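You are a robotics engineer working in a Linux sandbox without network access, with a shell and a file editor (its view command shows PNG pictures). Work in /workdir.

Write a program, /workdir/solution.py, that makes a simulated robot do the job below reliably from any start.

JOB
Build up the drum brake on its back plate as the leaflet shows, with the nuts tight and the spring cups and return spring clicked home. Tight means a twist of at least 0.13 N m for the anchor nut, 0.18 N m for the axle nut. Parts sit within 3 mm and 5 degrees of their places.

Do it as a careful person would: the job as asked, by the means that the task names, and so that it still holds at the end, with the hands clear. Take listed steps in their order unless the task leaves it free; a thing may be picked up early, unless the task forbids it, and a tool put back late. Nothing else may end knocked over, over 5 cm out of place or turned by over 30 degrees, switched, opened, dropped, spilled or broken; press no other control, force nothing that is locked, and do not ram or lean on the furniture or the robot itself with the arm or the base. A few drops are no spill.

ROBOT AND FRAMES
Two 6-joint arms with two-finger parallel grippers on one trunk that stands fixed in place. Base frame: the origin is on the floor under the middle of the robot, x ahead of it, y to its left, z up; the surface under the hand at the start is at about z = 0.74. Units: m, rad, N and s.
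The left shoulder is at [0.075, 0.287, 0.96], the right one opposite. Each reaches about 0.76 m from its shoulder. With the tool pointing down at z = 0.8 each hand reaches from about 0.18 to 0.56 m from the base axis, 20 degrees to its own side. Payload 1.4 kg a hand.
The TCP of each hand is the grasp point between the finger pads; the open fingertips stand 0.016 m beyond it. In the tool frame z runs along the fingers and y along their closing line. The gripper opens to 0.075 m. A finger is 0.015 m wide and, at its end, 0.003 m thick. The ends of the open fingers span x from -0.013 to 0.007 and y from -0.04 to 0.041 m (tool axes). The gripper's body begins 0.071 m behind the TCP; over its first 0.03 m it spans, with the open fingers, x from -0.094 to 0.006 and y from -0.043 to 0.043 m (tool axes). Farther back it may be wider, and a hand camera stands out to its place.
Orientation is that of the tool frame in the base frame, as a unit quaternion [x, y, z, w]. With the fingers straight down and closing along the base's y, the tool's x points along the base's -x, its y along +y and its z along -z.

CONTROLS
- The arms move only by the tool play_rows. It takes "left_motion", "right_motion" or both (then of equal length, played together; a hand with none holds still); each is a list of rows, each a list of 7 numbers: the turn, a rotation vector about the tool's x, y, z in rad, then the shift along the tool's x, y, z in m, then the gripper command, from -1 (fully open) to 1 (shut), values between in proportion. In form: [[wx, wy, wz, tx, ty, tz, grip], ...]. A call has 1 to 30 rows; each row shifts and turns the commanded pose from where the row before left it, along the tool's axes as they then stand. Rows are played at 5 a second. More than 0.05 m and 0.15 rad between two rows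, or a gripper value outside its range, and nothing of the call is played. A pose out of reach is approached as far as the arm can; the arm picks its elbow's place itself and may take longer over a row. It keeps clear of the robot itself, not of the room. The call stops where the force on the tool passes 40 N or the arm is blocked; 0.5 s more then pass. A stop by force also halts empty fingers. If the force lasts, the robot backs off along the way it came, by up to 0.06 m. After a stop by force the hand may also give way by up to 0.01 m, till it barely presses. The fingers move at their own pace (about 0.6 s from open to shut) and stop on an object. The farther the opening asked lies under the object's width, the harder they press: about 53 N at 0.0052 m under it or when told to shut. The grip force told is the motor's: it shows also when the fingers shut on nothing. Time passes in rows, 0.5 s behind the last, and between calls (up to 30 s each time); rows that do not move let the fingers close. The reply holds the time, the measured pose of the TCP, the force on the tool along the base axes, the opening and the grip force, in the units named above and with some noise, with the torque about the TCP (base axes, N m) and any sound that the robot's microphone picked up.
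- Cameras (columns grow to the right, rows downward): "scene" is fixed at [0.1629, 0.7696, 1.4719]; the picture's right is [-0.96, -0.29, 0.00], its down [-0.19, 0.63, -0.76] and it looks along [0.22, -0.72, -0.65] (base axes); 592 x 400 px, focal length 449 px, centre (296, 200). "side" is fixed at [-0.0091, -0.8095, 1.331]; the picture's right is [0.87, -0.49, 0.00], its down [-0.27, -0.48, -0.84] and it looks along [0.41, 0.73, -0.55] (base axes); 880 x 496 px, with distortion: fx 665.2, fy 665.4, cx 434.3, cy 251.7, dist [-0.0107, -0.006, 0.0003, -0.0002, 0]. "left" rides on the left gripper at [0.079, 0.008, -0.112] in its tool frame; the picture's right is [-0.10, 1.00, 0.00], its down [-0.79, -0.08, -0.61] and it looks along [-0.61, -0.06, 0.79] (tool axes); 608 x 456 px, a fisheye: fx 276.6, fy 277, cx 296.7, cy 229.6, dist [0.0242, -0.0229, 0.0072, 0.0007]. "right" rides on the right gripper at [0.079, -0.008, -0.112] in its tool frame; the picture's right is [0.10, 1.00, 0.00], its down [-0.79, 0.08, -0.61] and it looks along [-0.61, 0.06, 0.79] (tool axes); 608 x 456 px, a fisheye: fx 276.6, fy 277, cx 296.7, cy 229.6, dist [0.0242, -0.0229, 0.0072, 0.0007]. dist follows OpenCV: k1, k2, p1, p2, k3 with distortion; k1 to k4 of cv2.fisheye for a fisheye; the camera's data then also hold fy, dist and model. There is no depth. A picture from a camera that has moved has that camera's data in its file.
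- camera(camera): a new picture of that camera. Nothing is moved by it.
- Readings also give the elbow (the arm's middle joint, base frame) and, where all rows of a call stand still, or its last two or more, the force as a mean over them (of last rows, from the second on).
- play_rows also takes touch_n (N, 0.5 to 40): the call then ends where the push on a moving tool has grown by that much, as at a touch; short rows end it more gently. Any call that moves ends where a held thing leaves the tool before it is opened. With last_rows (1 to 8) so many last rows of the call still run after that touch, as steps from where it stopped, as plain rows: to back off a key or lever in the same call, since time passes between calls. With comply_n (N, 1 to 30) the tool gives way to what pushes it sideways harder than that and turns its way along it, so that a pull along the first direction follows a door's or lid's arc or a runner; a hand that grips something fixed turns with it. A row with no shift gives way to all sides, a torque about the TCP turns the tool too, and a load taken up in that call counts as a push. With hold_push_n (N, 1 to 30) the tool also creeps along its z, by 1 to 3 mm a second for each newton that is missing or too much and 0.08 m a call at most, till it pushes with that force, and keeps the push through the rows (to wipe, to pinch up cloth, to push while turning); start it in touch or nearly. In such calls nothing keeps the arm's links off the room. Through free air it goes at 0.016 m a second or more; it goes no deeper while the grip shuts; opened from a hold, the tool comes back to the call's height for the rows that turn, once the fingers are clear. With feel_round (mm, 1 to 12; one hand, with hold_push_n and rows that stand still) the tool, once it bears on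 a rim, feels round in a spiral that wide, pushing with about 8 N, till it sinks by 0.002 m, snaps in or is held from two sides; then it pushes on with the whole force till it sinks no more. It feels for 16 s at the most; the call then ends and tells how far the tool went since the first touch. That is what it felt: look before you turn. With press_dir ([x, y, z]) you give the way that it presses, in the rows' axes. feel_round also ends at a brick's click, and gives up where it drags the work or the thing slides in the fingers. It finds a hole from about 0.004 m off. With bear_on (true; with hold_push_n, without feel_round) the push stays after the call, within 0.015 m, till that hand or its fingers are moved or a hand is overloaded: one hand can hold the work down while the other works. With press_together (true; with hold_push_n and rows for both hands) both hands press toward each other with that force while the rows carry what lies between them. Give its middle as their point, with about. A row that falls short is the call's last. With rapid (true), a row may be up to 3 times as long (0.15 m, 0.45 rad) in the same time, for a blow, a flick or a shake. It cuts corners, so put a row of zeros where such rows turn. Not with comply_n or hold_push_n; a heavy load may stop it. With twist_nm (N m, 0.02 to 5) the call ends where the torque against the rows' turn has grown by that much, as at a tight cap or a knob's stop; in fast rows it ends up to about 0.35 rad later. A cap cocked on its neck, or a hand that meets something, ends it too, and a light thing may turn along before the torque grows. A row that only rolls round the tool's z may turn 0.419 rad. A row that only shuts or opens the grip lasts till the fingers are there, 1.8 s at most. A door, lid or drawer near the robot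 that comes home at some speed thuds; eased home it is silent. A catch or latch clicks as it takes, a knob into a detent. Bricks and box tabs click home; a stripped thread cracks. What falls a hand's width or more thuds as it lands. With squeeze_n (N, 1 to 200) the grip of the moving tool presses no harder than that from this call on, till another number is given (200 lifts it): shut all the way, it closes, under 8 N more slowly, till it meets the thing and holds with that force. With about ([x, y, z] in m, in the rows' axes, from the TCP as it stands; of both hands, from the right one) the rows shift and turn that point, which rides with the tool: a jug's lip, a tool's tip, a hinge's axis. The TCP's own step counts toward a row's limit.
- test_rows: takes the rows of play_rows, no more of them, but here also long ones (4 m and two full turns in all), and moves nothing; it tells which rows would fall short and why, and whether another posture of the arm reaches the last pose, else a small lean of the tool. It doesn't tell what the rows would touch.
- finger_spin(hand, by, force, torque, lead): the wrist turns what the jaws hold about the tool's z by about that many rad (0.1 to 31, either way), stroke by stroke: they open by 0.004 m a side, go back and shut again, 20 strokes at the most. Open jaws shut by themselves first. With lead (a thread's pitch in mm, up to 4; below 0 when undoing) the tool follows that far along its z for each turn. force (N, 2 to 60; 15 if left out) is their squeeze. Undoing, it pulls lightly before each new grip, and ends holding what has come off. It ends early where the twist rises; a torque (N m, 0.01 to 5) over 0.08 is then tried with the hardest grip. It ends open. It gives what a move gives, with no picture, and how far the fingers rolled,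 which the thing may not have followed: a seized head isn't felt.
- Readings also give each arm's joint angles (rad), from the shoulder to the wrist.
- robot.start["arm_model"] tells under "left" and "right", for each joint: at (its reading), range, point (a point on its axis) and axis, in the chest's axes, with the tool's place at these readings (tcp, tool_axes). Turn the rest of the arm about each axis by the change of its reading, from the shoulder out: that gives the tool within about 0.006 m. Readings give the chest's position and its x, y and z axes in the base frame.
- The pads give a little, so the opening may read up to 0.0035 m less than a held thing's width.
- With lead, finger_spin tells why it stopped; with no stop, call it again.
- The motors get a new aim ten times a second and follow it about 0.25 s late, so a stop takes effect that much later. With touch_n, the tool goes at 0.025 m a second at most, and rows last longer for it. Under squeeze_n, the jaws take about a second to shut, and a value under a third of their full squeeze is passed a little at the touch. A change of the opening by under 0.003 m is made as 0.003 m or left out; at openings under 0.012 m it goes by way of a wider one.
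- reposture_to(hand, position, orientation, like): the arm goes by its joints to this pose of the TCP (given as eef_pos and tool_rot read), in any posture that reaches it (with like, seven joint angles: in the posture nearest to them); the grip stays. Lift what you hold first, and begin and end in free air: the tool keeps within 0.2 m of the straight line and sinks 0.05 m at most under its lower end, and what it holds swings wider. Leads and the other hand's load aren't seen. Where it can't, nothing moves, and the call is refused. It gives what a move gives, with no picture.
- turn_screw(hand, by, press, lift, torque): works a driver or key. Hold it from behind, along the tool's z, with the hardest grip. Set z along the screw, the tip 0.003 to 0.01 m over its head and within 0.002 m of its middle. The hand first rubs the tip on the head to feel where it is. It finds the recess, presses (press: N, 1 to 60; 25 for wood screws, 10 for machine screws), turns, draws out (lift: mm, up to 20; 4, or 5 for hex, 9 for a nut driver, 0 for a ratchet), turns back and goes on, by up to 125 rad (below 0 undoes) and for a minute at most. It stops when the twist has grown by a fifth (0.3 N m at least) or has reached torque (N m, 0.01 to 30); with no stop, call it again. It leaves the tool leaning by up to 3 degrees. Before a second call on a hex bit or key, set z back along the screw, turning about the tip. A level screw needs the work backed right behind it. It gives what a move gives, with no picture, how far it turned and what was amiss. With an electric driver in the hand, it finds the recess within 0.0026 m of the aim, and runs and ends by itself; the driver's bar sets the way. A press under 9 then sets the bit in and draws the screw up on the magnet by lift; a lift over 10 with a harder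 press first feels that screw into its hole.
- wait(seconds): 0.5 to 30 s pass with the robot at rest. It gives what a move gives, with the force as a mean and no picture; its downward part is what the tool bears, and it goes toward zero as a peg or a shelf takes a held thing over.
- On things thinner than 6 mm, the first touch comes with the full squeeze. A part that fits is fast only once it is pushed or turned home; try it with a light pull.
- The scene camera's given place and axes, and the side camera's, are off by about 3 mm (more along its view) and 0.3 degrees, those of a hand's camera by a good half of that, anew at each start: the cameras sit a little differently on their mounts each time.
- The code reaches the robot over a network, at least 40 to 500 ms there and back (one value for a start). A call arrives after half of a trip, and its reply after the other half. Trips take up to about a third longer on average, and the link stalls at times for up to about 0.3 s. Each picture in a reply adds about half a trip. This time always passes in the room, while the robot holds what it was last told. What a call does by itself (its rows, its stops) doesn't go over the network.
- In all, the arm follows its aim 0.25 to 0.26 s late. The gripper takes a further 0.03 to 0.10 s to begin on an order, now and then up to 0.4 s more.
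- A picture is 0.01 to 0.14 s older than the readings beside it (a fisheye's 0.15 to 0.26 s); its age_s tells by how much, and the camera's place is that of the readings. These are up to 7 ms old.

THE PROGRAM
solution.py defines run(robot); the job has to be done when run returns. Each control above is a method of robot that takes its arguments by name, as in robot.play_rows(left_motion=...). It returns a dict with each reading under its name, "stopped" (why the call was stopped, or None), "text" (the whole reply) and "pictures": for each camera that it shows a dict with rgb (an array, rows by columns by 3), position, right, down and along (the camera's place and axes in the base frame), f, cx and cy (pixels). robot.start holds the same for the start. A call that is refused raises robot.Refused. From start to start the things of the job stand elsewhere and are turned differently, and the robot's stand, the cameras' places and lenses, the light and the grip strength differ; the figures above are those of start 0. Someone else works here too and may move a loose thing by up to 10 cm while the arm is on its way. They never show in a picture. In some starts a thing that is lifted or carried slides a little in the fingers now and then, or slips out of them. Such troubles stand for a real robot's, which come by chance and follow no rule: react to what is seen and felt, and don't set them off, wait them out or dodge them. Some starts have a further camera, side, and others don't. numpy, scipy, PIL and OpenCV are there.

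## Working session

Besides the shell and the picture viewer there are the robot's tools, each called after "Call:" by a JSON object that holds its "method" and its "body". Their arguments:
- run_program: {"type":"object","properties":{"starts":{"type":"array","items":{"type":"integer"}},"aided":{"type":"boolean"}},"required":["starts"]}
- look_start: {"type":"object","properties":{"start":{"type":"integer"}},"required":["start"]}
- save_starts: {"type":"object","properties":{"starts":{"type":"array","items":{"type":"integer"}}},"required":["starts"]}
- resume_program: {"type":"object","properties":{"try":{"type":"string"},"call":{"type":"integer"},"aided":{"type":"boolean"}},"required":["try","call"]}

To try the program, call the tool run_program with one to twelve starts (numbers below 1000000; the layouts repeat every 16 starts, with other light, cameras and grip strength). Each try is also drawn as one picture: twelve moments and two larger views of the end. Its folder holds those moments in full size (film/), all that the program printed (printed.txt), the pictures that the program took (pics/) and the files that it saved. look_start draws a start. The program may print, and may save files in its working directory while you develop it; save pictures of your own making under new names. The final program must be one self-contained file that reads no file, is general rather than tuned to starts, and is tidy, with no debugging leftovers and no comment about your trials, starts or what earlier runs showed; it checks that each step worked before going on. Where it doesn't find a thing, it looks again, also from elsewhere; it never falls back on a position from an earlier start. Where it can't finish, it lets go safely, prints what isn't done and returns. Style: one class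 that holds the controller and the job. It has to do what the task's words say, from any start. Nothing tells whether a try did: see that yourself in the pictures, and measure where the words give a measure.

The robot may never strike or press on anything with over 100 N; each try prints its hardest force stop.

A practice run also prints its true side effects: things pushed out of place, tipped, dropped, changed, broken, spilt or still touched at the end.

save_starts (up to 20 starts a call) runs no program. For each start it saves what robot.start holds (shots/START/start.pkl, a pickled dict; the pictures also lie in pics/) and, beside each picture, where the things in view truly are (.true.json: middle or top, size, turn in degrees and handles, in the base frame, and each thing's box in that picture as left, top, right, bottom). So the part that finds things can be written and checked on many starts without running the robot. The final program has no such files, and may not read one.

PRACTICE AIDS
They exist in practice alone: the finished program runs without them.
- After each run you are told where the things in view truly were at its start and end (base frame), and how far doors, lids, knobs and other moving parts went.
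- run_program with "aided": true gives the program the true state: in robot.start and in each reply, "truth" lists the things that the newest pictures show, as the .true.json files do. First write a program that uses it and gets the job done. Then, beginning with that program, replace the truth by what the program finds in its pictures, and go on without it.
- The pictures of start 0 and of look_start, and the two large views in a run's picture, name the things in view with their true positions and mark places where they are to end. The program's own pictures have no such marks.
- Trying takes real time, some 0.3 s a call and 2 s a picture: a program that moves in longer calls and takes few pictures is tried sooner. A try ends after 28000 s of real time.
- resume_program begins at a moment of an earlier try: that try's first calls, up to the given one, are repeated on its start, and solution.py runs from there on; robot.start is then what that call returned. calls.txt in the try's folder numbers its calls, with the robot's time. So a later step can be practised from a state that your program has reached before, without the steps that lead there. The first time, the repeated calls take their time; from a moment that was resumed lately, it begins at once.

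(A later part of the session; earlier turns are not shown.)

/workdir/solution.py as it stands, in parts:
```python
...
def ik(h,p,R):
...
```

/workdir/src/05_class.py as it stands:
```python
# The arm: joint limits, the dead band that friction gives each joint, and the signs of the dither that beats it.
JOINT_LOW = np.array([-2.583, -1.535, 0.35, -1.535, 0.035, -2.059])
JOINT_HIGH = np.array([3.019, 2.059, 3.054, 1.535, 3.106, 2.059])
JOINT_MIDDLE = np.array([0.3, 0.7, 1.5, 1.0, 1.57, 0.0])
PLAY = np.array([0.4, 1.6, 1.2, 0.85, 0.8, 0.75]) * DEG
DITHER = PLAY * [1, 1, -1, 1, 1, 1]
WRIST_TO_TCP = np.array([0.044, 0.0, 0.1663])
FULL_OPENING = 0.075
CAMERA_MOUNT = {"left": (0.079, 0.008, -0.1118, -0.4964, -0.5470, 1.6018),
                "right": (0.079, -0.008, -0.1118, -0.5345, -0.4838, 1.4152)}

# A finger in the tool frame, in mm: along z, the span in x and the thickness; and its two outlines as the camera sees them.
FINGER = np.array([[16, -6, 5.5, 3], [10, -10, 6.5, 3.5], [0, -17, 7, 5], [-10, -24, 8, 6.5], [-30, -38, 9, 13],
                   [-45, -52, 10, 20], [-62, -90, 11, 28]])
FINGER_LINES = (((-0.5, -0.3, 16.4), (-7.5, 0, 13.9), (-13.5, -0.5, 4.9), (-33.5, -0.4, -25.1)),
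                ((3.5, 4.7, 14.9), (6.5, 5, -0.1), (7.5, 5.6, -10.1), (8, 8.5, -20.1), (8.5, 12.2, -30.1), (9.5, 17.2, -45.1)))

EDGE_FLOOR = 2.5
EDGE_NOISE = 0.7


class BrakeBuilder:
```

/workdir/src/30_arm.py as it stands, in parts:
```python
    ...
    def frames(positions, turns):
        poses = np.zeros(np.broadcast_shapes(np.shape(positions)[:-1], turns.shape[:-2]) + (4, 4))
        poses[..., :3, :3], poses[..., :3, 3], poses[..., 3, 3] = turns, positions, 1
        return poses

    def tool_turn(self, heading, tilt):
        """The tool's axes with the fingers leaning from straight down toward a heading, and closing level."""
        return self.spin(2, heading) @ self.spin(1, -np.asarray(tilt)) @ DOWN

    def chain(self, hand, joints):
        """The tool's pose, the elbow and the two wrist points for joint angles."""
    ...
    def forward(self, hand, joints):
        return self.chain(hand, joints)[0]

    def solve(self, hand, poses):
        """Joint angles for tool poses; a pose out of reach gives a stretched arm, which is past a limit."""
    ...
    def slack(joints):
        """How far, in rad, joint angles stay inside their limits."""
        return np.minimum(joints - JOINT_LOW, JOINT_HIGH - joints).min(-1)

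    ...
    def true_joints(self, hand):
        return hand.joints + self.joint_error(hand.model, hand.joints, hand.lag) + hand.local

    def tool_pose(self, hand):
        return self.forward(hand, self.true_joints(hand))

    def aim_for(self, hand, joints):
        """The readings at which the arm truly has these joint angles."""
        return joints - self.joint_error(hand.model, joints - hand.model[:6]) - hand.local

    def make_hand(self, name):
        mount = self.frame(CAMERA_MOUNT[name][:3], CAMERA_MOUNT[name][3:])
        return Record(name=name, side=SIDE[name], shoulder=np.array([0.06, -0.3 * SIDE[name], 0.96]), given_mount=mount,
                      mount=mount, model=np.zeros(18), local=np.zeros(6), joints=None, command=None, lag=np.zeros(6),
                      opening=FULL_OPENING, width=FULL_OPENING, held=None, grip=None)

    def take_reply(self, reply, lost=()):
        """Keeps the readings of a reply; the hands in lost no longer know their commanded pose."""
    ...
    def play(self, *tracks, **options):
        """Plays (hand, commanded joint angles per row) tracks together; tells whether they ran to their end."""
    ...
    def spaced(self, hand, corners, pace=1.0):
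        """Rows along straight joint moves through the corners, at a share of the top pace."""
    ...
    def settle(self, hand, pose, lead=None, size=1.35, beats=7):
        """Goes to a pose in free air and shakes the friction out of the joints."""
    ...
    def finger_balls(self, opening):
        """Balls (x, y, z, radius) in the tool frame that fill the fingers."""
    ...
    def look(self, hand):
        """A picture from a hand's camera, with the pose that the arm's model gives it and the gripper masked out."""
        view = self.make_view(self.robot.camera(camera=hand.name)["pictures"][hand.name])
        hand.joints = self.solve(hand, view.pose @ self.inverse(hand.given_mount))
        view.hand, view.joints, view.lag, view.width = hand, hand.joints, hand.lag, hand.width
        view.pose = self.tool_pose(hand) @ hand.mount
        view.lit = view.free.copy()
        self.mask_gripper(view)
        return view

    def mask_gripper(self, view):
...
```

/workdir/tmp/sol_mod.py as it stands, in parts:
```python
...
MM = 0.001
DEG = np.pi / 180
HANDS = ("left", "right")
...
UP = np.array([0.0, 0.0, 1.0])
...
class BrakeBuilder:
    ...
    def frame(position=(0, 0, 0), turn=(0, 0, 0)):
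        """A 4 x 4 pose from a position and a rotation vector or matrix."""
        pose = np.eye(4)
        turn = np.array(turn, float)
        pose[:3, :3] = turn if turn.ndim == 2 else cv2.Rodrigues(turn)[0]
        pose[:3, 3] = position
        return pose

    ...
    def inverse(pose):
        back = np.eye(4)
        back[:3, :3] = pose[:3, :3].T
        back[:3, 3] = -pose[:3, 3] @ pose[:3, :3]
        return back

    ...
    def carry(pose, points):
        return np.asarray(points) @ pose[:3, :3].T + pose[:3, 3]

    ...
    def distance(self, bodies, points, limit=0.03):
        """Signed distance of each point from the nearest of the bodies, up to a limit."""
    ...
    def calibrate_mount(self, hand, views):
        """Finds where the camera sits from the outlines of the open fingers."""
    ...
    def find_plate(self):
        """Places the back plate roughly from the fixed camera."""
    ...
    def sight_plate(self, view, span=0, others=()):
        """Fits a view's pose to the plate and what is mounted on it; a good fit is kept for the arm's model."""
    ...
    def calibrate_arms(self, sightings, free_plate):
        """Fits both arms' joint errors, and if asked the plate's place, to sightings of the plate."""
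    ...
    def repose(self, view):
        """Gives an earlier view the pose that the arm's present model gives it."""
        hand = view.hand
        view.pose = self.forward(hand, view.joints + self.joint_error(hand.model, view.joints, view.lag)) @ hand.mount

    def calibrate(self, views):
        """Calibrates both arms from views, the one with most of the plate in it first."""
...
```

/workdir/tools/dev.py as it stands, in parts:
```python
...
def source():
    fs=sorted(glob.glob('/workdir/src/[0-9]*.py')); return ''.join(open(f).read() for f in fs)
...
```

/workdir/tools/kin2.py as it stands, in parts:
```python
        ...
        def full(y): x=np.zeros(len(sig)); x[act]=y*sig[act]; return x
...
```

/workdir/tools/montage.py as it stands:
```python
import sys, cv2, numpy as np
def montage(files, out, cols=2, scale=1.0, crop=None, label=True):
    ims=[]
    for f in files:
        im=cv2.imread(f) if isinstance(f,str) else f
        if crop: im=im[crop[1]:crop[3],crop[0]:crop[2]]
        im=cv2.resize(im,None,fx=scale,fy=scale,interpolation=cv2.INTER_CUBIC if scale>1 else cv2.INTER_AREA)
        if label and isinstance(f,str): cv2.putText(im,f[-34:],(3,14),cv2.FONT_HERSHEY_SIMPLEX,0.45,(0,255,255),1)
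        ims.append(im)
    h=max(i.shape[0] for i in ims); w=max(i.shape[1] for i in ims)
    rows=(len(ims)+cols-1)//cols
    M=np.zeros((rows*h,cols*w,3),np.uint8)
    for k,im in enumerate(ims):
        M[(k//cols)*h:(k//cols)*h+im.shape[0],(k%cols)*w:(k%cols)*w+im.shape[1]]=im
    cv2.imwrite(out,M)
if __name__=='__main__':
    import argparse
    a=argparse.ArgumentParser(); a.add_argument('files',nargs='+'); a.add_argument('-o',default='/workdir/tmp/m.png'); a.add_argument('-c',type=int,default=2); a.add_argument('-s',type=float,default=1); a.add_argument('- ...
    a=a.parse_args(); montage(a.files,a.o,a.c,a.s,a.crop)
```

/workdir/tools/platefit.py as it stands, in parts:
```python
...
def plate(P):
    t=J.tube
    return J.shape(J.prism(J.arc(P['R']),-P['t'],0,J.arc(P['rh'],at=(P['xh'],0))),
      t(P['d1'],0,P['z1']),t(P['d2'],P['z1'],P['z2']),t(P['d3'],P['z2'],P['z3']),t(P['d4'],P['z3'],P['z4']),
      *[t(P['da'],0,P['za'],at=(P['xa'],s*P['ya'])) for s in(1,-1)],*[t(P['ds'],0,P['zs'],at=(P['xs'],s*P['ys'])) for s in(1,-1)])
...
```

```bash
cd /workdir; python - <<'E'
s=open('src/30_arm.py').read()
s=s.replace("        hand.joints = self.solve(hand, view.pose @ self.inverse(hand.given_mount))\n","")
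s=s.replace("        self.mask_gripper(view)\n        return view","        self.mask_gripper(view)\n        self.keep(view)  #dev\n        return view")
open('src/30_arm.py','w').write(s)
s=open('src/05_class.py').read()
s=s.replace("EDGE_FLOOR = 2.5","TABLE_GUESS = 0.74\nPLATE_HEIGHT = 0.052\n\nEDGE_FLOOR = 2.5")
s+='''    """Controller and job: sees the parts, plans the grips and builds up the brake."""

    def __init__(self, robot):
        self.robot = robot
        self.hands = [self.make_hand(name) for name in HANDS]
        self.take_reply(robot.start)
        self.shapes = self.make_shapes()
        self.plate = Record(kind="plate", shape=self.shapes["plate"], pose=self.frame((0.5, 0, TABLE_GUESS + PLATE_HEIGHT)))
        self.plate_guess = self.plate.pose[:3, 3].copy()
        self.boards, self.loose, self.mounted, self.sightings = [], [], [], []

'''
open('src/05_class.py','w').write(s)
E
cat > src/15_shapes.py <<'E'
    @staticmethod
    def box(x0, x1, y0, y1):
        return np.array([(x0, y0), (x1, y0), (x1, y1), (x0, y1)], float)

    def make_shapes(self):
        """The things of the job, in mm. A part's origin is the middle of its underside."""
        tube, prism, shape, arc, box = self.tube, self.prism, self.shape, self.arc, self.box
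        sides = (1, -1)
        shapes = {
            "plate": shape(prism(arc(122), -4, 0, arc(10, at=(82, 0))), tube(60, 0, 4.2), tube(33.3, 4.2, 26),
                           tube(20, 26, 74), tube(16, 74, 96),
                           *[tube(10, 0, 20, at=(-80, 24 * side)) for side in sides],
                           *[tube(9.5, 20, 36, at=(-80, 24 * side)) for side in sides],
                           *[tube(6, 0, 40, at=(0, 88 * side)) for side in sides]),
            "stand": shape(prism(box(-95, 95, -95, 95), -52, -4)),
            "leaflet": shape(*[prism(box(210 + 0.55 * z, 370, -215, 215), z - 52, z - 22) for z in range(0, 280, 30)]),
        }
        return shapes

E
cat > src/50_move.py <<'E'
    # ------------------------------------------------------------------ moving clear of things

    def table_height(self):
        return self.plate.pose[2, 3] - PLATE_HEIGHT

    def obstacles(self, *but):
        fixed = [Record(shape=self.shapes[kind], pose=self.plate.pose) for kind in ("stand", "leaflet")]
        return [body for body in (self.plate, *fixed, *self.boards, *self.mounted, *self.loose)
                if not any(body is other for other in but)]

    def arm_balls(self, hand, joints, opening, load=None):
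        """Balls that fill a hand, its forearm and what it holds: centres per posture, radii, and which are fingers."""
        fingers = self.finger_balls(opening)
        body = [(x, y, -0.082, 0.017) for x in np.linspace(-0.081, -0.007, 5) for y in (-0.033, -0.011, 0.011, 0.033)]
        body += [(-0.044, 0, z, 0.034) for z in (-0.11, -0.14, -0.17)]
        body += [(x, 0, -0.121, 0.008) for x in np.linspace(-0.005, 0.065, 6)]
        body += [(0.085, -0.008 * hand.side, -0.119, 0.02)]
        balls = np.vstack([fingers, body] + ([] if load is None else [load]))
        pose, elbow, pitch_point, roll_point = self.chain(hand, joints)
        centres = balls[:, :3] @ np.swapaxes(pose[..., :3, :3], -1, -2) + pose[..., None, :3, 3]
        outward = pitch_point - hand.shoulder
        across = np.cross(UP, outward) / np.linalg.norm(outward[..., :2], axis=-1, keepdims=True)
        motor = roll_point + np.cross(across, roll_point - pitch_point)
        links = np.stack([motor, pitch_point] + [elbow + (pitch_point - elbow) * share for share in (0, 0.25, 0.5, 0.75)], -2)
        radii = np.r_[balls[:, 3], 0.045, np.full(5, 0.055)]
        return np.concatenate([centres, links], -2), radii, np.arange(len(radii)) < len(fingers)

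    def gaps(self, hand, joints, opening, bodies, load=None, limit=0.03):
        """Per posture and ball, the room left to the table, the bodies, the trunk and the other arm."""
        centres, radii, fingers = self.arm_balls(hand, joints, opening, load)
        room = np.empty(centres.shape[:-1])
        for group, largest in ((radii <= 0.02, 0.02), (radii > 0.02, 0.055)):
            room[..., group] = self.distance(bodies, centres[..., group, :], limit + largest)
        room = np.minimum(room, centres[..., 2] - self.table_height())
        room = np.minimum(room, np.hypot(np.maximum(centres[..., 0] - 0.07, 0), np.maximum(np.abs(centres[..., 1]) - 0.12, 0)))
        other = self.other(hand)
        theirs, their_radii, _ = self.arm_balls(other, self.true_joints(other), other.opening)
        large = their_radii > 0.006
        if np.linalg.norm(centres[..., -6:, None, :] - theirs[-6:], axis=-1).min() < 0.45:
            for centre, radius in zip(theirs[large], their_radii[large]):
                room = np.minimum(room, np.linalg.norm(centres - centre, axis=-1) - radius - 0.02)
        return np.minimum(room - radii, limit), fingers

    def other(self, hand):
        return self.hands[hand is self.hands[0]]

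    def load_balls(self, hand):
        """Small balls along the outlines of what the hand holds, in the tool frame."""
        if hand.held is None:
            return None
        shape = hand.held.shape
        every = slice(None, None, max(1, len(shape.ends) // 40))
        points = np.vstack([np.c_[shape.ends[every], shape.spans[every, level]] for level in (0, 1)])
        return np.c_[self.carry(hand.grip, points), np.zeros(len(points))]

    def raised(self, hand, pose, rise):
        """Joint angles along a way up from a pose that draws back toward the shoulder where reach runs out."""
        back = (hand.shoulder - pose[:3, 3]) * [1, 1, 0]
        steps = np.arange(0, 0.2, 0.004)[:, None] * back / np.linalg.norm(back)
        way = []
        for height in np.linspace(0, rise, int(rise / 0.02) + 2):
            joints = self.solve(hand, self.frames(pose[:3, 3] + UP * height + steps, pose[:3, :3]))
            way.append(joints[np.argmax(joints[:, 2] > JOINT_LOW[2] + 0.08)] if height else joints[0])
        return np.array(way)

    def route(self, hand, pose):
        """Rows of true joint angles to a pose: up, across and down, as low as leaves room."""
        start, bodies, load = self.tool_pose(hand), self.obstacles(), self.load_balls(hand)
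        best = None
        for level in (0, *np.arange(0.84, 1.05, 0.03)):
            up, down = (self.raised(hand, end, max(level - end[2, 3], 0)) for end in (start, pose))
            across = np.linspace(up[-1], down[-1], 25)
            room = self.gaps(hand, np.vstack([up, across, down[::-1]]), hand.opening, bodies, load)[0].min(1)
            ends = np.r_[room[:len(up)] - min(room[0] - 0.003, 0.012), room[-len(down):] - min(room[-1] - 0.003, 0.012)]
            travelled = np.linalg.norm(np.diff(self.forward(hand, across)[:, :3], axis=0) * [0.1, 0.1, 0.1, 1], axis=(1, 2)).sum()
            merit = min(room[len(up):-len(down)].min() - min(0.025, 0.004 + 0.3 * travelled), ends.min())
            if best is None or merit > best[0] + 0.001:
                best = merit, up, down
            if merit >= 0:
                break
        merit, up, down = best
        self.note("route", hand.name, merit / MM, level)  #dev
        legs = [(up, 0.45), (np.array([up[-1], down[-1]]), 1.0), (down[::-1], 0.45)]
        rows = [self.spaced(hand, corners, pace) for corners, pace in legs if np.abs(corners[0] - corners[-1]).max() > 1e-4]
        return np.vstack([*rows, down[:1]])

    def led(self, hand, rows):
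        """Commands for rows of true joint angles, each joint led by its dead band in the way that it moves."""
        aims = self.aim_for(hand, rows)
        speed = np.diff(np.vstack([hand.joints, aims]), axis=0)
        lead, leads = np.clip((hand.command - hand.joints) / PLAY, -1, 1), []
        for step in speed:
            lead = np.clip(lead + step / (0.3 * DEG), -0.9, 0.9)
            leads.append(lead * PLAY)
        return self.within_row_limits(hand, aims + leads)

    def within_row_limits(self, hand, rows):
        """The rows, with more put between those that lie too far apart."""
        rows = np.vstack([hand.command, rows])
        poses = self.forward(hand, rows)
        shifts = np.linalg.norm(np.diff(poses[:, :3, 3], axis=0), axis=1) / 0.048
        turns = np.linalg.norm(np.diff(poses[:, :3, :3], axis=0), axis=(1, 2)) / np.sqrt(2) / 0.143
        counts = np.maximum(shifts, turns).astype(int) + 1
        return np.vstack([np.linspace(a, b, count + 1)[1:] for a, b, count in zip(rows, rows[1:], counts)])

    def travel(self, hand, pose, exact=True):
        """Goes to a pose by a free way; exactly, or within a few millimetres."""
        hand.local = np.zeros(6)
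        rows = self.led(hand, self.route(hand, pose))
        if exact:
            self.settle(hand, pose, rows)
        else:
            self.play((hand, np.vstack([rows, rows[-1:], rows[-1:]])))

    def stance(self, hand, x, out, z, heading, tilt):
        """A tool pose given for either hand alike: out and heading count toward the hand's own side."""
        return self.frame((x, -hand.side * out, z), self.tool_turn(-hand.side * heading * DEG, tilt * DEG))

    def move_both(self, poses):
        """Moves both hands at once, high over the table."""
        tracks = []
        for hand, pose in zip(self.hands, poses):
            hand.local = np.zeros(6)
            rows = self.led(hand, self.spaced(hand, np.array([self.true_joints(hand), self.solve(hand, pose)])))
            tracks.append((hand, np.vstack([rows] + [rows[-1:]] * 3)))
        self.play(*tracks)

    def park(self, hand):
        pose = self.stance(hand, *PARKED)
        if np.linalg.norm(self.tool_pose(hand)[:3, 3] - pose[:3, 3]) > 0.04:
            self.travel(hand, pose, exact=False)

    def survey(self):
        """Pictures of the whole table from both hands, which keep apart by going round in opposite senses."""
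        views = []
        for number, stances in enumerate(zip(SURVEY, SURVEY[::-1])):
            for hand in self.hands:
                hand.opening = FULL_OPENING if number < 3 else 0.0
            self.move_both([self.stance(hand, *stance) for hand, stance in zip(self.hands, stances)])
            views += [self.look(hand) for hand in self.hands]
        return views

    def get_bearings(self):
        """Finds the plate and calibrates the cameras and arms; gives the views of the table."""
        self.move_both([self.stance(hand, *PARKED) for hand in self.hands])
        self.find_plate()
        views = self.survey()
        for hand in self.hands:
            self.calibrate_mount(hand, [view for view in views if view.hand is hand and view.width > FULL_OPENING - MM])
        for view in views:
            self.mask_gripper(view)
        self.calibrate(views)
        self.move_both([self.stance(hand, *PARKED) for hand in self.hands])
        for hand in self.hands:
            views += self.circle_plate(hand)
            self.park(hand)
        self.calibrate_arms(self.sightings, True)
        for view in views:
            self.repose(view)
        return views

    def circle_plate(self, hand):
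        """Close views of the plate from several sides."""
        centre, views = self.plate.pose[:3, 3], []
        bearing = np.arctan2(*(centre - hand.shoulder)[1::-1])
        for turn, tilt in ((-50, 20), (0, 40), (0, 5), (50, 20)):
            heading = bearing + turn * DEG
            backs = np.arange(0.0, 0.2, 0.01)[:, None] * [np.cos(bearing), np.sin(bearing), 0]
            poses = self.frames(centre + UP * 0.135 - backs, self.tool_turn(heading, tilt * DEG))
            reachable = np.flatnonzero(self.slack(self.solve(hand, poses)) > 0.12)
            if len(reachable):
                self.travel(hand, poses[reachable[0]])
                views.append(self.look(hand))
                sighting = self.sight_plate(views[-1], 10)
                views[-1].fields = None
                self.sightings += [sighting] if sighting else []
        return views

E
python - <<'E'
s=open('/workdir/src/05_class.py').read()
s=s.replace("TABLE_GUESS = 0.74\n",'''# Hand stances: x, y toward the hand's own side, z, heading toward that side and tilt (degrees).
PARKED = (0.3, 0.4, 0.98, 15, 5)
SURVEY = ((0.3, 0.44, 0.95, 10, 3), (0.3, 0.26, 0.95, -10, 3), (0.3, 0.07, 0.95, -25, 5), (0.43, 0.07, 0.95, -25, 18),
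          (0.45, 0.25, 0.95, -20, 14), (0.45, 0.43, 0.95, 15, 16), (0.57, 0.41, 0.95, 5, 33), (0.57, 0.25, 0.95, -10, 32),
          (0.54, 0.08, 0.95, -20, 35))

TABLE_GUESS = 0.74
''')
open('/workdir/src/05_class.py','w').write(s)
E
cat > tools/harness.py <<'E'


# ---------------------------------------------------------------- development harness
import pickle, time, os, sys, traceback
cv2.setNumThreads(1)
def fmt(a):
    if isinstance(a,(float,np.floating)): return '%.3g'%a if abs(a)<100 else '%.0f'%a
    if isinstance(a,np.ndarray): return '['+' '.join('%.4g'%round(x,4) if np.abs(a).max()<1 and a.size!=6 else '%.2f'%x for x in a.ravel())+']'
    return str(a)
class Proxy:
    def __init__(s,r,job,first=0): s.r=r; s.n=first; s.job=job; s.start=r.start; s.Refused=r.Refused; s.truth=r.start.get('truth'); s.txt=open('replies.txt','w')
    def __getattr__(s,k):
        def f(**kw):
            out=getattr(s.r,k)(**kw); s.n+=1; s.truth=out.get('truth') or s.truth
            if k!='camera':
                s.txt.write('#%d %s %s\n%s\n'%(s.n,k,{a:(len(b) if isinstance(b,list) and len(b)!=3 else b) for a,b in kw.items()},'\n'.join(l for l in out['text'].split('\n') if not l.startswith(('left_','right_','chest','truth'))))); s.txt.flush()
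            return out
        return f
class Dev(BrakeBuilder):
    def __init__(s,robot):
        s.logf=open('log.txt','w'); s.t0=time.time(); s.kept=[]; BrakeBuilder.__init__(s,Proxy(robot,s))
    def note(s,*a): s.logf.write('%d %.0f %.0f '%(s.robot.n,s.reply['time_s'],time.time()-s.t0)+' '.join(map(fmt,a))+'\n'); s.logf.flush()
    def keep(s,v):
        v.n=s.robot.n; h=v.hand
        s.kept.append(dict(n=v.n,hand=h.name,joints=v.joints,lag=v.lag,width=v.width,pose=v.pose.copy(),tag=getattr(s,'tag',None),held=h.held and h.held.kind,grip=h.grip,truth=s.robot.truth,mounted=[(b.kind,b.pose.copy()) for b in s.mounted]))
    def dump(s):
        pickle.dump(dict(kept=s.kept,plate=s.plate.pose,hands={h.name:(h.model,h.mount) for h in s.hands},sightings=[{**vars(x),'hand':x.hand.name} for x in s.sightings]),open('state.pkl','wb'))
    def things(s):
        t=s.robot.truth; return t['things'] if isinstance(t,dict) else t
def run(robot):
    job=Dev(robot)
    try: experiment(job)
    except Exception: job.note(traceback.format_exc()); print(traceback.format_exc()[-400:])
    job.note('end',job.reply['time_s'],time.process_time()); job.dump()
E
cat > tools/build.py <<'E'
import sys,re; sys.path.insert(0,'/workdir/tools')
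from dev import source
s=source()
if len(sys.argv)>1: s+=open('/workdir/tools/harness.py').read()+open(sys.argv[1]).read()
else: s=''.join(l for l in s.splitlines(True) if not l.rstrip().endswith('#dev'))
compile(s,'solution.py','exec'); open('/workdir/solution.py','w').write(s); print(len(s.splitlines()),'lines')
E
mkdir -p exp; cat > exp/survey.py <<'E'
def experiment(s):
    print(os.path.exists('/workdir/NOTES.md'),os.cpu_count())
    s.robot.camera(camera='scene'); T=list(s.things())
    if 'side' in s.robot.start['pictures']: s.robot.camera(camera='side'); T+=[t for t in s.things() if not any(t['centre']==u['centre'] for u in T)]
    s.tag='survey'; s.get_bearings(); s.dump()
    for t in T: s.loose.append(Record(kind=t['name'],shape=s.shape(s.tube(max(t['size'][:2])*1e3,-t['size'][2]*500,t['size'][2]*500)),pose=s.frame(t['centre'])))
    for hand in s.hands:
        hand.opening=0.04
        own=sorted([t for t in T if (t['centre'][1]>0)==(hand.name=='left')],key=lambda t:t['centre'][0])
        for t in own:
            c=np.array(t['centre']); bearing=np.arctan2(*(c-hand.shoulder)[1::-1]); s.tag=t['name']
            big='shoe' in t['name']
            for turn in ((-.7,.7) if big or 'camsh' in t['name'] or 'hub' in t['name'] else (0,)):
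              for tilt in np.arange(10,46,5)*DEG:
                Rm=s.tool_turn(bearing+turn,tilt); P=s.frame(c-Rm@([.05,0,.07] if big else [.025,0,.05]),Rm); q=s.solve(hand,P)
                if s.slack(q)>.12 and s.gaps(hand,q,.04,s.obstacles())[0].min()>.008:
                    s.travel(hand,P,exact=turn==0); s.look(hand); break
        s.park(hand)
E
python tools/build.py exp/survey.py
cat > tools/fake.py <<'E'
# kinematic stand-in robot that checks row limits; pictures come from a saved start
import sys; sys.path.insert(0,'/workdir/tools')
from dev import *; import base
class Fake:
    class Refused(Exception): pass
    def __init__(s,n):
        s.start=pickle.load(open('/workdir/shots/%d/start.pkl'%n,'rb')); s.t=0; s.n=n
        s.P={h:[np.array(s.start[h+'_eef_pos']),base.Rot.from_quat(s.start[h+'_tool_rot']).as_matrix(),.075] for h in('left','right')}
    def play_rows(s,**kw):
        for h in s.P:
            rows=kw.get(h+'_motion',[]); assert len(rows)<=30
            for r in rows:
                r=np.array(r); assert np.linalg.norm(r[:3])<.15 and np.linalg.norm(r[3:6])<.05,r
                p,R,_=s.P[h]; s.P[h]=[p+R@r[3:6],R@base.Rot.from_rotvec(r[:3]).as_matrix(),(1-r[6])/2*.075]; assert base.ik(h,*s.P[h][:2]) is not None,s.P[h]
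        s.t+=max(len(kw.get(h+'_motion',[])) for h in s.P)*.2+.8
        out=dict(stopped=None,text='',time_s=s.t)
        for h,(p,R,w) in s.P.items(): out.update({h+'_eef_pos':p,h+'_tool_rot':base.Rot.from_matrix(R).as_quat(),h+'_grip_width':w,h+'_contact_force':[0,0,0]})
        return out
    def camera(s,camera): return dict(pictures=s.start['pictures'],truth=json.load(open('/workdir/shots/%d/pics/000_%s.true.json'%(s.n,camera))))
if __name__=='__main__':
    g={}; exec(open('/workdir/solution.py').read(),g); os.makedirs('/workdir/tmp/fake',exist_ok=True); os.chdir('/workdir/tmp/fake')
    g['Dev'].sight_plate=lambda *a,**k:None; g['Dev'].calibrate_arms=lambda *a:None
    g['run'](Fake(int(sys.argv[1])))
E
export OMP_NUM_THREADS=1 OPENBLAS_NUM_THREADS=1; time python tools/fake.py 3; grep -v settle tmp/fake/log.txt | cut -c1-100 | awk '{printf "%s | ", $0}' | cut -c1-2500
```

```text
913 lines
True 2
).as_matrix(),(1-r[6])/2*.075]; assert base.ik(h,*s.P[h][:2]) is not None,s.P[h]
                                                                                                        ^^^^^^^^^^^^^^^^^^^^^^^^^^^^^^^^^^
AssertionError: [array([ 0.3817, -0.0007,  0.9538]), array([[-0.7288,  0.683 ,  0.0494],
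       [ 0.6814,  0.7304, -0.0462],
       [-0.0676, -0.    , -0.9977]]), np.float64(0.0)]

4 2 3 plate 116 [0.4621 -0.0759 0.7924] | 31 25 3 mount left [1.08 1.34 -0.79] 0.665 | 31 25 3 mount right [1.13 0.50 -0.71] 0.631 | 32 29 3 route left 5 0 | 35 37 3 route left 5 0.96 | 37 43 3 route left 5 0.96 | 37 43 3 Traceback (most recent call last): |   File "<string>", line 893, in run |   File "<string>", line 900, in experiment |   File "<string>", line 838, in get_bearings |   File "<string>", line 855, in circle_plate |   File "<string>", line 794, in travel |   File "<string>", line 489, in play |   File "<string>", line 875, in f |   File "/workdir/tools/fake.py", line 14, in play_rows |     p,R,_=s.P[h]; s.P[h]=[p+R@r[3:6],R@base.Rot.from_rotvec(r[:3]).as_matrix(),(1-r[6])/2*.075]; ass |                                                                                                      | AssertionError: [array([ 0.3817, -0.0007,  0.9538]), array([[-0.7288,  0.683 ,  0.0494], |        [ 0.6814,  0.7304, -0.0462], |        [-0.0676, -0.    , -0.9977]]), np.float64(0.0)] |  | 37 43 3 end 43.2 3.36 | 
real	0m3.416s
user	0m3.120s
sys	0m0.272s
```

```bash
cd /workdir; sed -i 's/way.append(joints\[np.argmax(joints\[:, 2\] > JOINT_LOW\[2\] + 0.08)\] if height else joints\[0\])/way.append(joints[np.argmax(np.minimum(self.slack(joints), 0.1)) if height else 0])/' src/50_move.py; sed -i 's/JOINT_LOW = np.array(\[-2.583, -1.535, 0.35,/JOINT_LOW = np.array([-2.583, -1.535, 0.46,/' src/05_class.py; python tools/build.py exp/survey.py; export OMP_NUM_THREADS=1 OPENBLAS_NUM_THREADS=1; time python tools/fake.py 3; grep -v settle tmp/fake/log.txt | cut -d' ' -f4- | cut -c1-100 | awk '{printf "%s | ", $0}' | cut -c1-1500; python - <<'E'
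import sys; sys.path.insert(0,'tools')
from dev import *
M=load(); J=M.BrakeBuilder.__new__(M.BrakeBuilder); h=J.make_hand('right')
print([round(float(J.slack(J.solve(h,J.stance(h,*s)))),2) for s in (M.PARKED,*M.SURVEY)])
E
```

```text
913 lines
True 2
plate 116 [0.4621 -0.0759 0.7924] | mount left [1.08 1.34 -0.79] 0.665 | mount right [1.13 0.50 -0.71] 0.631 | route left 5 0 | route left 5 0.96 | route left 5 0.96 | route left 5 0 | route left 5 0 | route right 5 0.96 | route right 5 0.96 | route right 5 0.96 | route right 5 0.96 | route right 5 0.96 | route left 5 0 | route left 2.13 0 | route left 3.39 0 | route left 3 0.84 | route left 3 0.84 | route left 3 0.84 | route left 3 0.84 | route left 3 0.84 | route left 5 0.84 | route left 5 0 | route left 5 0.84 | route left 5 0 | route right 5 0.84 | route right 3 0.87 | route right 3 0.87 | route right 3 0.87 | route right 5 0.84 | route right 5 0.84 | route right 5 0 | route right 1.98 0 | route right 5 0.84 | route right 5 0.84 | end 198 4.09 | 
[0.29, 0.37, 0.38, 0.36, 0.5, 0.47, 0.5, 0.71, 0.74, 0.73]
real	0m4.138s
user	0m3.873s
sys	0m0.264s
```

Call:
{"method": "run_program", "body": {"starts": [2,4,7,9,12,13], "aided": true}}

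```text
start 2: the program ran to its end; ended at 232 s after 92 calls; force stops 0; side effects: none; picture: runs/009_start2/film.png
truly, at the start (base frame, m): anchor bush middle [0.443, 0.123, 0.75], turned 165.0 degrees; left trailer brakeshoe middle [0.514, 0.313, 0.769], turned -90.0 degrees; cam roller middle [0.562, 0.219, 0.759], turned 7.0 degrees; blue steady spring middle [0.48, 0.175, 0.759], turned -90.0 degrees; anchor bush middle [0.558, -0.161, 0.749], turned 2.0 degrees; right trailer brakeshoe middle [0.509, -0.364, 0.769], turned -89.0 degrees; cam roller middle [0.295, -0.127, 0.747], turned 82.0 degrees; blue steady spring middle [0.471, -0.227, 0.759], turned -89.0 degrees; flanged cam bush middle [0.503, 0.403, 0.75], turned -118.0 degrees; brake camshaft middle [0.363, 0.096, 0.749], turned 91.0 degrees; anchor link middle [0.372, 0.193, 0.762], turned -90.0 degrees; alloy hub middle [0.298, -0.358, 0.778], turned -142.0 degrees; black axle washer middle [0.336, -0.245, 0.762], turned -89.0 degrees; spring cup middle [0.297, 0.237, 0.756], turned 133.0 degrees; anchor nut middle [0.424, 0.435, 0.745], turned 58.0 degrees; spring cup middle [0.384, -0.224, 0.756], turned 151.0 degrees
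truly, at the end (base frame, m): anchor bush middle [0.443, 0.123, 0.75], turned 165.0 degrees; left trailer brakeshoe middle [0.514, 0.313, 0.769], turned -90.0 degrees; cam roller middle [0.562, 0.219, 0.759], turned 7.0 degrees; blue steady spring middle [0.48, 0.175, 0.759], turned -90.0 degrees; anchor bush middle [0.558, -0.161, 0.749], turned 2.0 degrees; right trailer brakeshoe middle [0.509, -0.364, 0.769], turned -89.0 degrees; cam roller middle [0.295, -0.127, 0.747], turned 82.0 degrees; blue steady spring middle [0.471, -0.227, 0.759], turned -89.0 degrees; flanged cam bush middle [0.503, 0.403, 0.75], turned -118.0 degrees; brake camshaft middle [0.363, 0.096, 0.749], turned 91.0 degrees; anchor link middle [0.372, 0.193, 0.762], turned -90.0 degrees; alloy hub middle [0.298, -0.358, 0.778], turned -142.0 degrees; black axle washer middle [0.336, -0.245, 0.762], turned -89.0 degrees; spring cup middle [0.297, 0.237, 0.756], turned 133.0 degrees; anchor nut middle [0.424, 0.435, 0.745], turned 58.0 degrees; spring cup middle [0.384, -0.224, 0.756], turned 151.0 degrees
True 2

start 4: the program ran to its end; ended at 206 s after 89 calls; force stops 0; side effects: none; picture: runs/009_start4/film.png
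truly, at the start (base frame, m): anchor bush middle [0.415, 0.129, 0.75], turned -57.0 degrees; left trailer brakeshoe middle [0.664, 0.263, 0.769], turned -90.0 degrees; cam roller middle [0.675, 0.132, 0.759], turned -53.0 degrees; blue steady spring middle [0.63, 0.125, 0.759], turned -90.0 degrees; anchor bush middle [0.45, -0.264, 0.762], turned -2.0 degrees; right trailer brakeshoe middle [0.665, -0.413, 0.769], turned -90.0 degrees; cam roller middle [0.56, -0.274, 0.759], turned 68.0 degrees; blue steady spring middle [0.63, -0.275, 0.759], turned -90.0 degrees; flanged cam bush middle [0.537, 0.369, 0.75], turned -179.0 degrees; brake camshaft middle [0.424, 0.211, 0.765], turned 180.0 degrees; anchor link middle [0.522, 0.143, 0.762], turned -90.0 degrees; alloy hub middle [0.462, -0.431, 0.778], turned -136.0 degrees; black axle washer middle [0.495, -0.29, 0.762], turned -90.0 degrees; spring cup middle [0.726, 0.154, 0.756], turned 157.0 degrees; anchor nut middle [0.415, 0.252, 0.745], turned -91.0 degrees; spring cup middle [0.449, -0.16, 0.744], turned -22.0 degrees
truly, at the end (base frame, m): anchor bush middle [0.415, 0.129, 0.75], turned -57.0 degrees; left trailer brakeshoe middle [0.664, 0.263, 0.769], turned -90.0 degrees; cam roller middle [0.675, 0.132, 0.759], turned -53.0 degrees; blue steady spring middle [0.63, 0.125, 0.759], turned -90.0 degrees; anchor bush middle [0.45, -0.264, 0.762], turned -2.0 degrees; right trailer brakeshoe middle [0.665, -0.413, 0.769], turned -90.0 degrees; cam roller middle [0.56, -0.274, 0.759], turned 68.0 degrees; blue steady spring middle [0.63, -0.275, 0.759], turned -90.0 degrees; flanged cam bush middle [0.537, 0.369, 0.75], turned -179.0 degrees; brake camshaft middle [0.424, 0.211, 0.765], turned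 180.0 degrees; anchor link middle [0.522, 0.143, 0.762], turned -90.0 degrees; alloy hub middle [0.462, -0.431, 0.778], turned -136.0 degrees; black axle washer middle [0.495, -0.29, 0.762], turned -90.0 degrees; spring cup middle [0.726, 0.154, 0.756], turned 157.0 degrees; anchor nut middle [0.415, 0.252, 0.745], turned -91.0 degrees; spring cup middle [0.449, -0.16, 0.744], turned -22.0 degrees
True 2

start 7: the program ran to its end; ended at 227 s after 92 calls; force stops 0; side effects: none; picture: runs/009_start7/film.png
truly, at the start (base frame, m): anchor bush middle [0.605, 0.342, 0.75], turned -107.0 degrees; left trailer brakeshoe middle [0.586, 0.227, 0.77], turned 91.0 degrees; cam roller middle [0.625, 0.127, 0.759], turned -171.0 degrees; blue steady spring middle [0.53, 0.125, 0.759], turned -90.0 degrees; anchor bush middle [0.617, -0.25, 0.762], turned -178.0 degrees; right trailer brakeshoe middle [0.565, -0.413, 0.769], turned -90.0 degrees; cam roller middle [0.329, -0.27, 0.752], turned 127.0 degrees; blue steady spring middle [0.53, -0.275, 0.759], turned -90.0 degrees; flanged cam bush middle [0.413, 0.248, 0.762], turned -19.0 degrees; brake camshaft middle [0.343, -0.045, 0.765], turned -75.0 degrees; anchor link middle [0.422, 0.143, 0.762], turned -90.0 degrees; alloy hub middle [0.395, -0.415, 0.778], turned -90.0 degrees; black axle washer middle [0.395, -0.29, 0.762], turned -90.0 degrees; spring cup middle [0.324, 0.208, 0.744], turned 158.0 degrees; anchor nut middle [0.497, 0.4, 0.745], turned 180.0 degrees; spring cup middle [0.4, -0.223, 0.744], turned 82.0 degrees
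truly, at the end (base frame, m): anchor bush middle [0.605, 0.342, 0.75], turned -107.0 degrees; left trailer brakeshoe middle [0.586, 0.227, 0.77], turned 91.0 degrees; cam roller middle [0.625, 0.127, 0.759], turned -171.0 degrees; blue steady spring middle [0.53, 0.125, 0.759], turned -90.0 degrees; anchor bush middle [0.617, -0.25, 0.762], turned -178.0 degrees; right trailer brakeshoe middle [0.565, -0.413, 0.769], turned -90.0 degrees; cam roller middle [0.329, -0.27, 0.752], turned 127.0 degrees; blue steady spring middle [0.53, -0.275, 0.759], turned -90.0 degrees; flanged cam bush middle [0.413, 0.248, 0.762], turned -19.0 degrees; brake camshaft middle [0.343, -0.045, 0.765], turned -75.0 degrees; anchor link middle [0.422, 0.143, 0.762], turned -90.0 degrees; alloy hub middle [0.395, -0.415, 0.778], turned -90.0 degrees; black axle washer middle [0.395, -0.29, 0.762], turned -90.0 degrees; spring cup middle [0.324, 0.208, 0.744], turned 158.0 degrees; anchor nut middle [0.497, 0.4, 0.745], turned 180.0 degrees; spring cup middle [0.4, -0.223, 0.744], turned 82.0 degrees
True 2

start 9: the program ran to its end; ended at 247 s after 90 calls; force stops 0; side effects: none; picture: runs/009_start9/film.png
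truly, at the start (base frame, m): anchor bush middle [0.614, 0.165, 0.749], turned 0.0 degrees; left trailer brakeshoe middle [0.564, 0.363, 0.769], turned -90.0 degrees; cam roller middle [0.559, 0.277, 0.759], turned -83.0 degrees; blue steady spring middle [0.53, 0.225, 0.759], turned -90.0 degrees; anchor bush middle [0.518, -0.11, 0.749], turned 0.0 degrees; right trailer brakeshoe middle [0.565, -0.313, 0.769], turned -90.0 degrees; cam roller middle [0.631, -0.114, 0.75], turned 1.0 degrees; blue steady spring middle [0.53, -0.175, 0.759], turned -90.0 degrees; flanged cam bush middle [0.346, 0.168, 0.75], turned 76.0 degrees; brake camshaft middle [0.578, 0.462, 0.765], turned -147.0 degrees; anchor link middle [0.422, 0.243, 0.762], turned -90.0 degrees; alloy hub middle [0.395, -0.315, 0.778], turned -90.0 degrees; black axle washer middle [0.395, -0.19, 0.762], turned -90.0 degrees; spring cup middle [0.363, 0.333, 0.756], turned 177.0 degrees; anchor nut middle [0.51, 0.462, 0.745], turned 92.0 degrees; spring cup middle [0.312, -0.281, 0.744], turned 172.0 degrees
truly, at the end (base frame, m): anchor bush middle [0.614, 0.165, 0.749], turned 0.0 degrees; left trailer brakeshoe middle [0.564, 0.363, 0.769], turned -90.0 degrees; cam roller middle [0.559, 0.277, 0.759], turned -83.0 degrees; blue steady spring middle [0.53, 0.225, 0.759], turned -90.0 degrees; anchor bush middle [0.518, -0.11, 0.749], turned 0.0 degrees; right trailer brakeshoe middle [0.565, -0.313, 0.769], turned -90.0 degrees; cam roller middle [0.631, -0.114, 0.75], turned 1.0 degrees; blue steady spring middle [0.53, -0.175, 0.759], turned -90.0 degrees; flanged cam bush middle [0.346, 0.168, 0.75], turned 76.0 degrees; brake camshaft middle [0.578, 0.462, 0.765], turned -147.0 degrees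; anchor link middle [0.422, 0.243, 0.762], turned -90.0 degrees; alloy hub middle [0.395, -0.315, 0.778], turned -90.0 degrees; black axle washer middle [0.395, -0.19, 0.762], turned -90.0 degrees; spring cup middle [0.363, 0.333, 0.756], turned 177.0 degrees; anchor nut middle [0.51, 0.462, 0.745], turned 92.0 degrees; spring cup middle [0.312, -0.281, 0.744], turned 172.0 degrees
True 2

start 12: the program ran to its end; ended at 215 s after 92 calls; force stops 0; side effects: none; picture: runs/009_start12/film.png
truly, at the start (base frame, m): anchor bush middle [0.612, 0.184, 0.762], turned 90.0 degrees; left trailer brakeshoe middle [0.514, 0.263, 0.769], turned -90.0 degrees; cam roller middle [0.581, 0.074, 0.75], turned 179.0 degrees; blue steady spring middle [0.48, 0.125, 0.759], turned -90.0 degrees; anchor bush middle [0.558, -0.34, 0.762], turned 120.0 degrees; right trailer brakeshoe middle [0.506, -0.418, 0.769], turned -90.0 degrees; cam roller middle [0.572, -0.247, 0.759], turned 12.0 degrees; blue steady spring middle [0.473, -0.279, 0.759], turned -90.0 degrees; flanged cam bush middle [0.348, 0.362, 0.756], turned 6.0 degrees; brake camshaft middle [0.515, 0.22, 0.777], turned -90.0 degrees; anchor link middle [0.372, 0.143, 0.762], turned -90.0 degrees; alloy hub middle [0.34, -0.437, 0.778], turned -78.0 degrees; black axle washer middle [0.338, -0.294, 0.762], turned -90.0 degrees; spring cup middle [0.265, 0.258, 0.744], turned 31.0 degrees; anchor nut middle [0.496, 0.057, 0.745], turned 39.0 degrees; spring cup middle [0.518, -0.336, 0.756], turned 117.0 degrees
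truly, at the end (base frame, m): anchor bush middle [0.612, 0.184, 0.762], turned 90.0 degrees; left trailer brakeshoe middle [0.514, 0.263, 0.769], turned -90.0 degrees; cam roller middle [0.581, 0.074, 0.75], turned 179.0 degrees; blue steady spring middle [0.48, 0.125, 0.759], turned -90.0 degrees; anchor bush middle [0.558, -0.34, 0.762], turned 120.0 degrees; right trailer brakeshoe middle [0.506, -0.418, 0.769], turned -90.0 degrees; cam roller middle [0.572, -0.247, 0.759], turned 12.0 degrees; blue steady spring middle [0.473, -0.279, 0.759], turned -90.0 degrees; flanged cam bush middle [0.348, 0.362, 0.756], turned 6.0 degrees; brake camshaft middle [0.515, 0.22, 0.777], turned -90.0 degrees; anchor link middle [0.372, 0.143, 0.762], turned -90.0 degrees; alloy hub middle [0.34, -0.437, 0.778], turned -78.0 degrees; black axle washer middle [0.338, -0.294, 0.762], turned -90.0 degrees; spring cup middle [0.265, 0.258, 0.744], turned 31.0 degrees; anchor nut middle [0.496, 0.057, 0.745], turned 39.0 degrees; spring cup middle [0.518, -0.336, 0.756], turned 117.0 degrees
True 2

start 13: the program ran to its end; ended at 224 s after 92 calls; force stops 0; side effects: none; picture: runs/009_start13/film.png
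truly, at the start (base frame, m): anchor bush middle [0.474, 0.373, 0.762], turned 146.0 degrees; left trailer brakeshoe middle [0.614, 0.313, 0.769], turned -90.0 degrees; cam roller middle [0.744, 0.299, 0.747], turned 73.0 degrees; blue steady spring middle [0.58, 0.175, 0.759], turned -90.0 degrees; anchor bush middle [0.369, -0.175, 0.75], turned 96.0 degrees; right trailer brakeshoe middle [0.615, -0.363, 0.769], turned -90.0 degrees; cam roller middle [0.664, -0.255, 0.759], turned 180.0 degrees; blue steady spring middle [0.58, -0.225, 0.759], turned -90.0 degrees; flanged cam bush middle [0.414, 0.085, 0.75], turned -1.0 degrees; brake camshaft middle [0.482, 0.282, 0.777], turned -116.0 degrees; anchor link middle [0.472, 0.193, 0.762], turned -90.0 degrees; alloy hub middle [0.407, -0.385, 0.778], turned -53.0 degrees; black axle washer middle [0.445, -0.24, 0.762], turned -90.0 degrees; spring cup middle [0.619, 0.228, 0.756], turned -105.0 degrees; anchor nut middle [0.407, 0.447, 0.745], turned -132.0 degrees; spring cup middle [0.384, -0.023, 0.744], turned -14.0 degrees
truly, at the end (base frame, m): anchor bush middle [0.474, 0.373, 0.762], turned 146.0 degrees; left trailer brakeshoe middle [0.614, 0.313, 0.769], turned -90.0 degrees; cam roller middle [0.744, 0.299, 0.747], turned 73.0 degrees; blue steady spring middle [0.58, 0.175, 0.759], turned -90.0 degrees; anchor bush middle [0.369, -0.175, 0.75], turned 96.0 degrees; right trailer brakeshoe middle [0.615, -0.363, 0.769], turned -90.0 degrees; cam roller middle [0.664, -0.255, 0.759], turned 180.0 degrees; blue steady spring middle [0.58, -0.225, 0.759], turned -90.0 degrees; flanged cam bush middle [0.414, 0.085, 0.75], turned -1.0 degrees; brake camshaft middle [0.482, 0.282, 0.777], turned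 -116.0 degrees; anchor link middle [0.472, 0.193, 0.762], turned -90.0 degrees; alloy hub middle [0.407, -0.385, 0.778], turned -53.0 degrees; black axle washer middle [0.445, -0.24, 0.762], turned -90.0 degrees; spring cup middle [0.619, 0.228, 0.756], turned -105.0 degrees; anchor nut middle [0.407, 0.447, 0.745], turned -132.0 degrees; spring cup middle [0.384, -0.023, 0.744], turned -14.0 degrees
True 2
```

```bash
cd /workdir
for s in 2 4 7 9 12 13; do grep -E ' plate | mount | end ' runs/009_start$s/log.txt | cut -d' ' -f4- | tr '\n' '|'; echo; grep calibrated runs/009_start$s/log.txt | tail -1 | cut -d' ' -f4-; done; grep sight runs/009_start4/log.txt | cut -d' ' -f5- | head -8;  grep sight runs/009_start4/log.txt | cut -d' ' -f5- | tail -8; cat runs/009_start*/log.txt | grep settle | tr -d '[]' | awk '{for(i=6;i<=14;i++){s[i]+=$i;q[i]+=$i*$i};n++}END{for(i=6;i<=14;i++)printf "%.2f+-%.2f ",s[i]/n,sqrt(q[i]/n-(s[i]/n)^2); print n}'
```

```text
plate 96.4 [0.4555 -0.0322 0.7919]|mount left [1.56 1.17 -0.91] 0.642|mount right [-2.95 -0.99 2.76] 0.637|end 232 9.49|
calibrated 20 3.65 [0.4583 -0.0294 0.789 -0.022] [1.68 0.09 -0.36 -1.82 1.97 -3.92] [-0.34 0.06 0.04 0.66 1.64 3.05]
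plate 92.6 [0.6124 -0.0627 0.7925]|mount left [0.02 0.18 1.54] 0.686|mount right [2.37 -1.28 -2.86] 0.743|end 206 9.27|
calibrated 20 4.53 [0.5989 -0.0728 0.7933 0.0027] [-0.82 0.31 -1.14 3.63 -0.76 0.03] [0.76 -0.37 -0.21 2.14 1.76 1.86]
plate 93.1 [0.5095 -0.0804 0.7921]|mount left [-0.9035 -0.8963 -0.1287] 0.674|mount right [1.60 -0.77 1.75] 0.672|end 227 10.1|
calibrated 23 7.56 [0.5022 -0.085 0.7918 -0.018] [0.91 -0.33 0.14 -0.49 -0.47 1.10] [-0.67 -0.46 0.47 1.67 1.46 -0.88]
plate 112 [0.5109 0.0311 0.7931]|mount left [-1.22 0.99 0.77] 0.662|mount right [2.58 -1.85 -0.19] 0.715|end 246 9.53|
calibrated 20 6.97 [0.4987 0.0321 0.7931 0.0137] [-1.15 -0.35 0.22 2.65 0.00 0.15] [0.53 -0.24 -0.34 1.15 -1.05 -1.41]
plate 119 [0.4562 -0.0779 0.7919]|mount left [-1.03 2.48 -1.25] 0.682|mount right [0.5377 0.7438 -0.5814] 0.669|end 215 9.09|
calibrated 20 7.35 [0.4573 -0.065 0.7919 0.0175] [-0.42 0.16 -0.51 1.98 2.11 -3.22] [1.14 -0.34 0.09 -1.25 -0.33 0.31]
plate 80.9 [0.5446 -0.0397 0.7901]|mount left [3.13 -0.01 -2.45] 0.637|mount right [1.29 -0.89 -0.38] 0.696|end 224 9.5|
calibrated 21 10.2 [0.5656 -0.0383 0.7914 -0.0186] [0.78 -0.13 -0.64 -2.72 -0.93 2.05] [-0.91 -0.79 0.83 -1.61 0.81 -4.28]
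right 0.519 565 [-11.48 -7.62 -8.00] [-1.59 1.64 0.01]
right 0.516 513 [-0.64 -1.12 -3.47] [-0.1139 0.0701 -0.2576]
left 0.532 475 [-6.27 1.26 8.55] [-2.85 -0.73 0.94]
right 0.526 392 [1.93 1.48 0.54] [0.1453 0.2238 0.3538]
left 0.483 366 [0.0147 -0.4463 -0.3824] [0.0183 0.1451 0.4276]
left 0.456 260 [-1.36 0.22 -0.12] [-0.1644 -0.0227 0.2103]
right 0.487 280 [-2.18 1.29 -0.71] [-0.2959 -0.3282 -0.3849]
right 0.512 281 [0.2275 0.8209 0.0314] [-0.1616 -0.1353 0.104]
right 0.541 132 [-0.6994 -0.1945 -0.545] [-0.0905 0.341 0.1819]
left 0.517 517 [1.55 -1.22 0.24] [-0.0898 -0.4079 -0.8589]
left 0.536 649 [1.49 -1.22 1.09] [0.3669 -0.1075 -0.5095]
left 0.552 507 [0.24 1.18 1.20] [0.7832 -0.0833 0.2501]
right 0.538 592 [-1.33 -0.57 1.39] [0.6066 -0.1817 -0.4937]
right 0.524 628 [-0.3043 -0.385 0.4804] [0.0384 0.1505 0.1837]
right 0.549 231 [-0.6561 -0.8236 -0.0135] [0.5443 0.179 0.3016]
right 0.502 574 [0.46 -2.34 0.87] [-0.072 0.4497 0.6179]
0.01+-0.13 0.10+-0.32 -0.03+-0.59 0.05+-0.35 -0.03+-0.18 0.02+-0.13 -0.29+-1.75 0.11+-1.60 -0.82+-3.56 112
```

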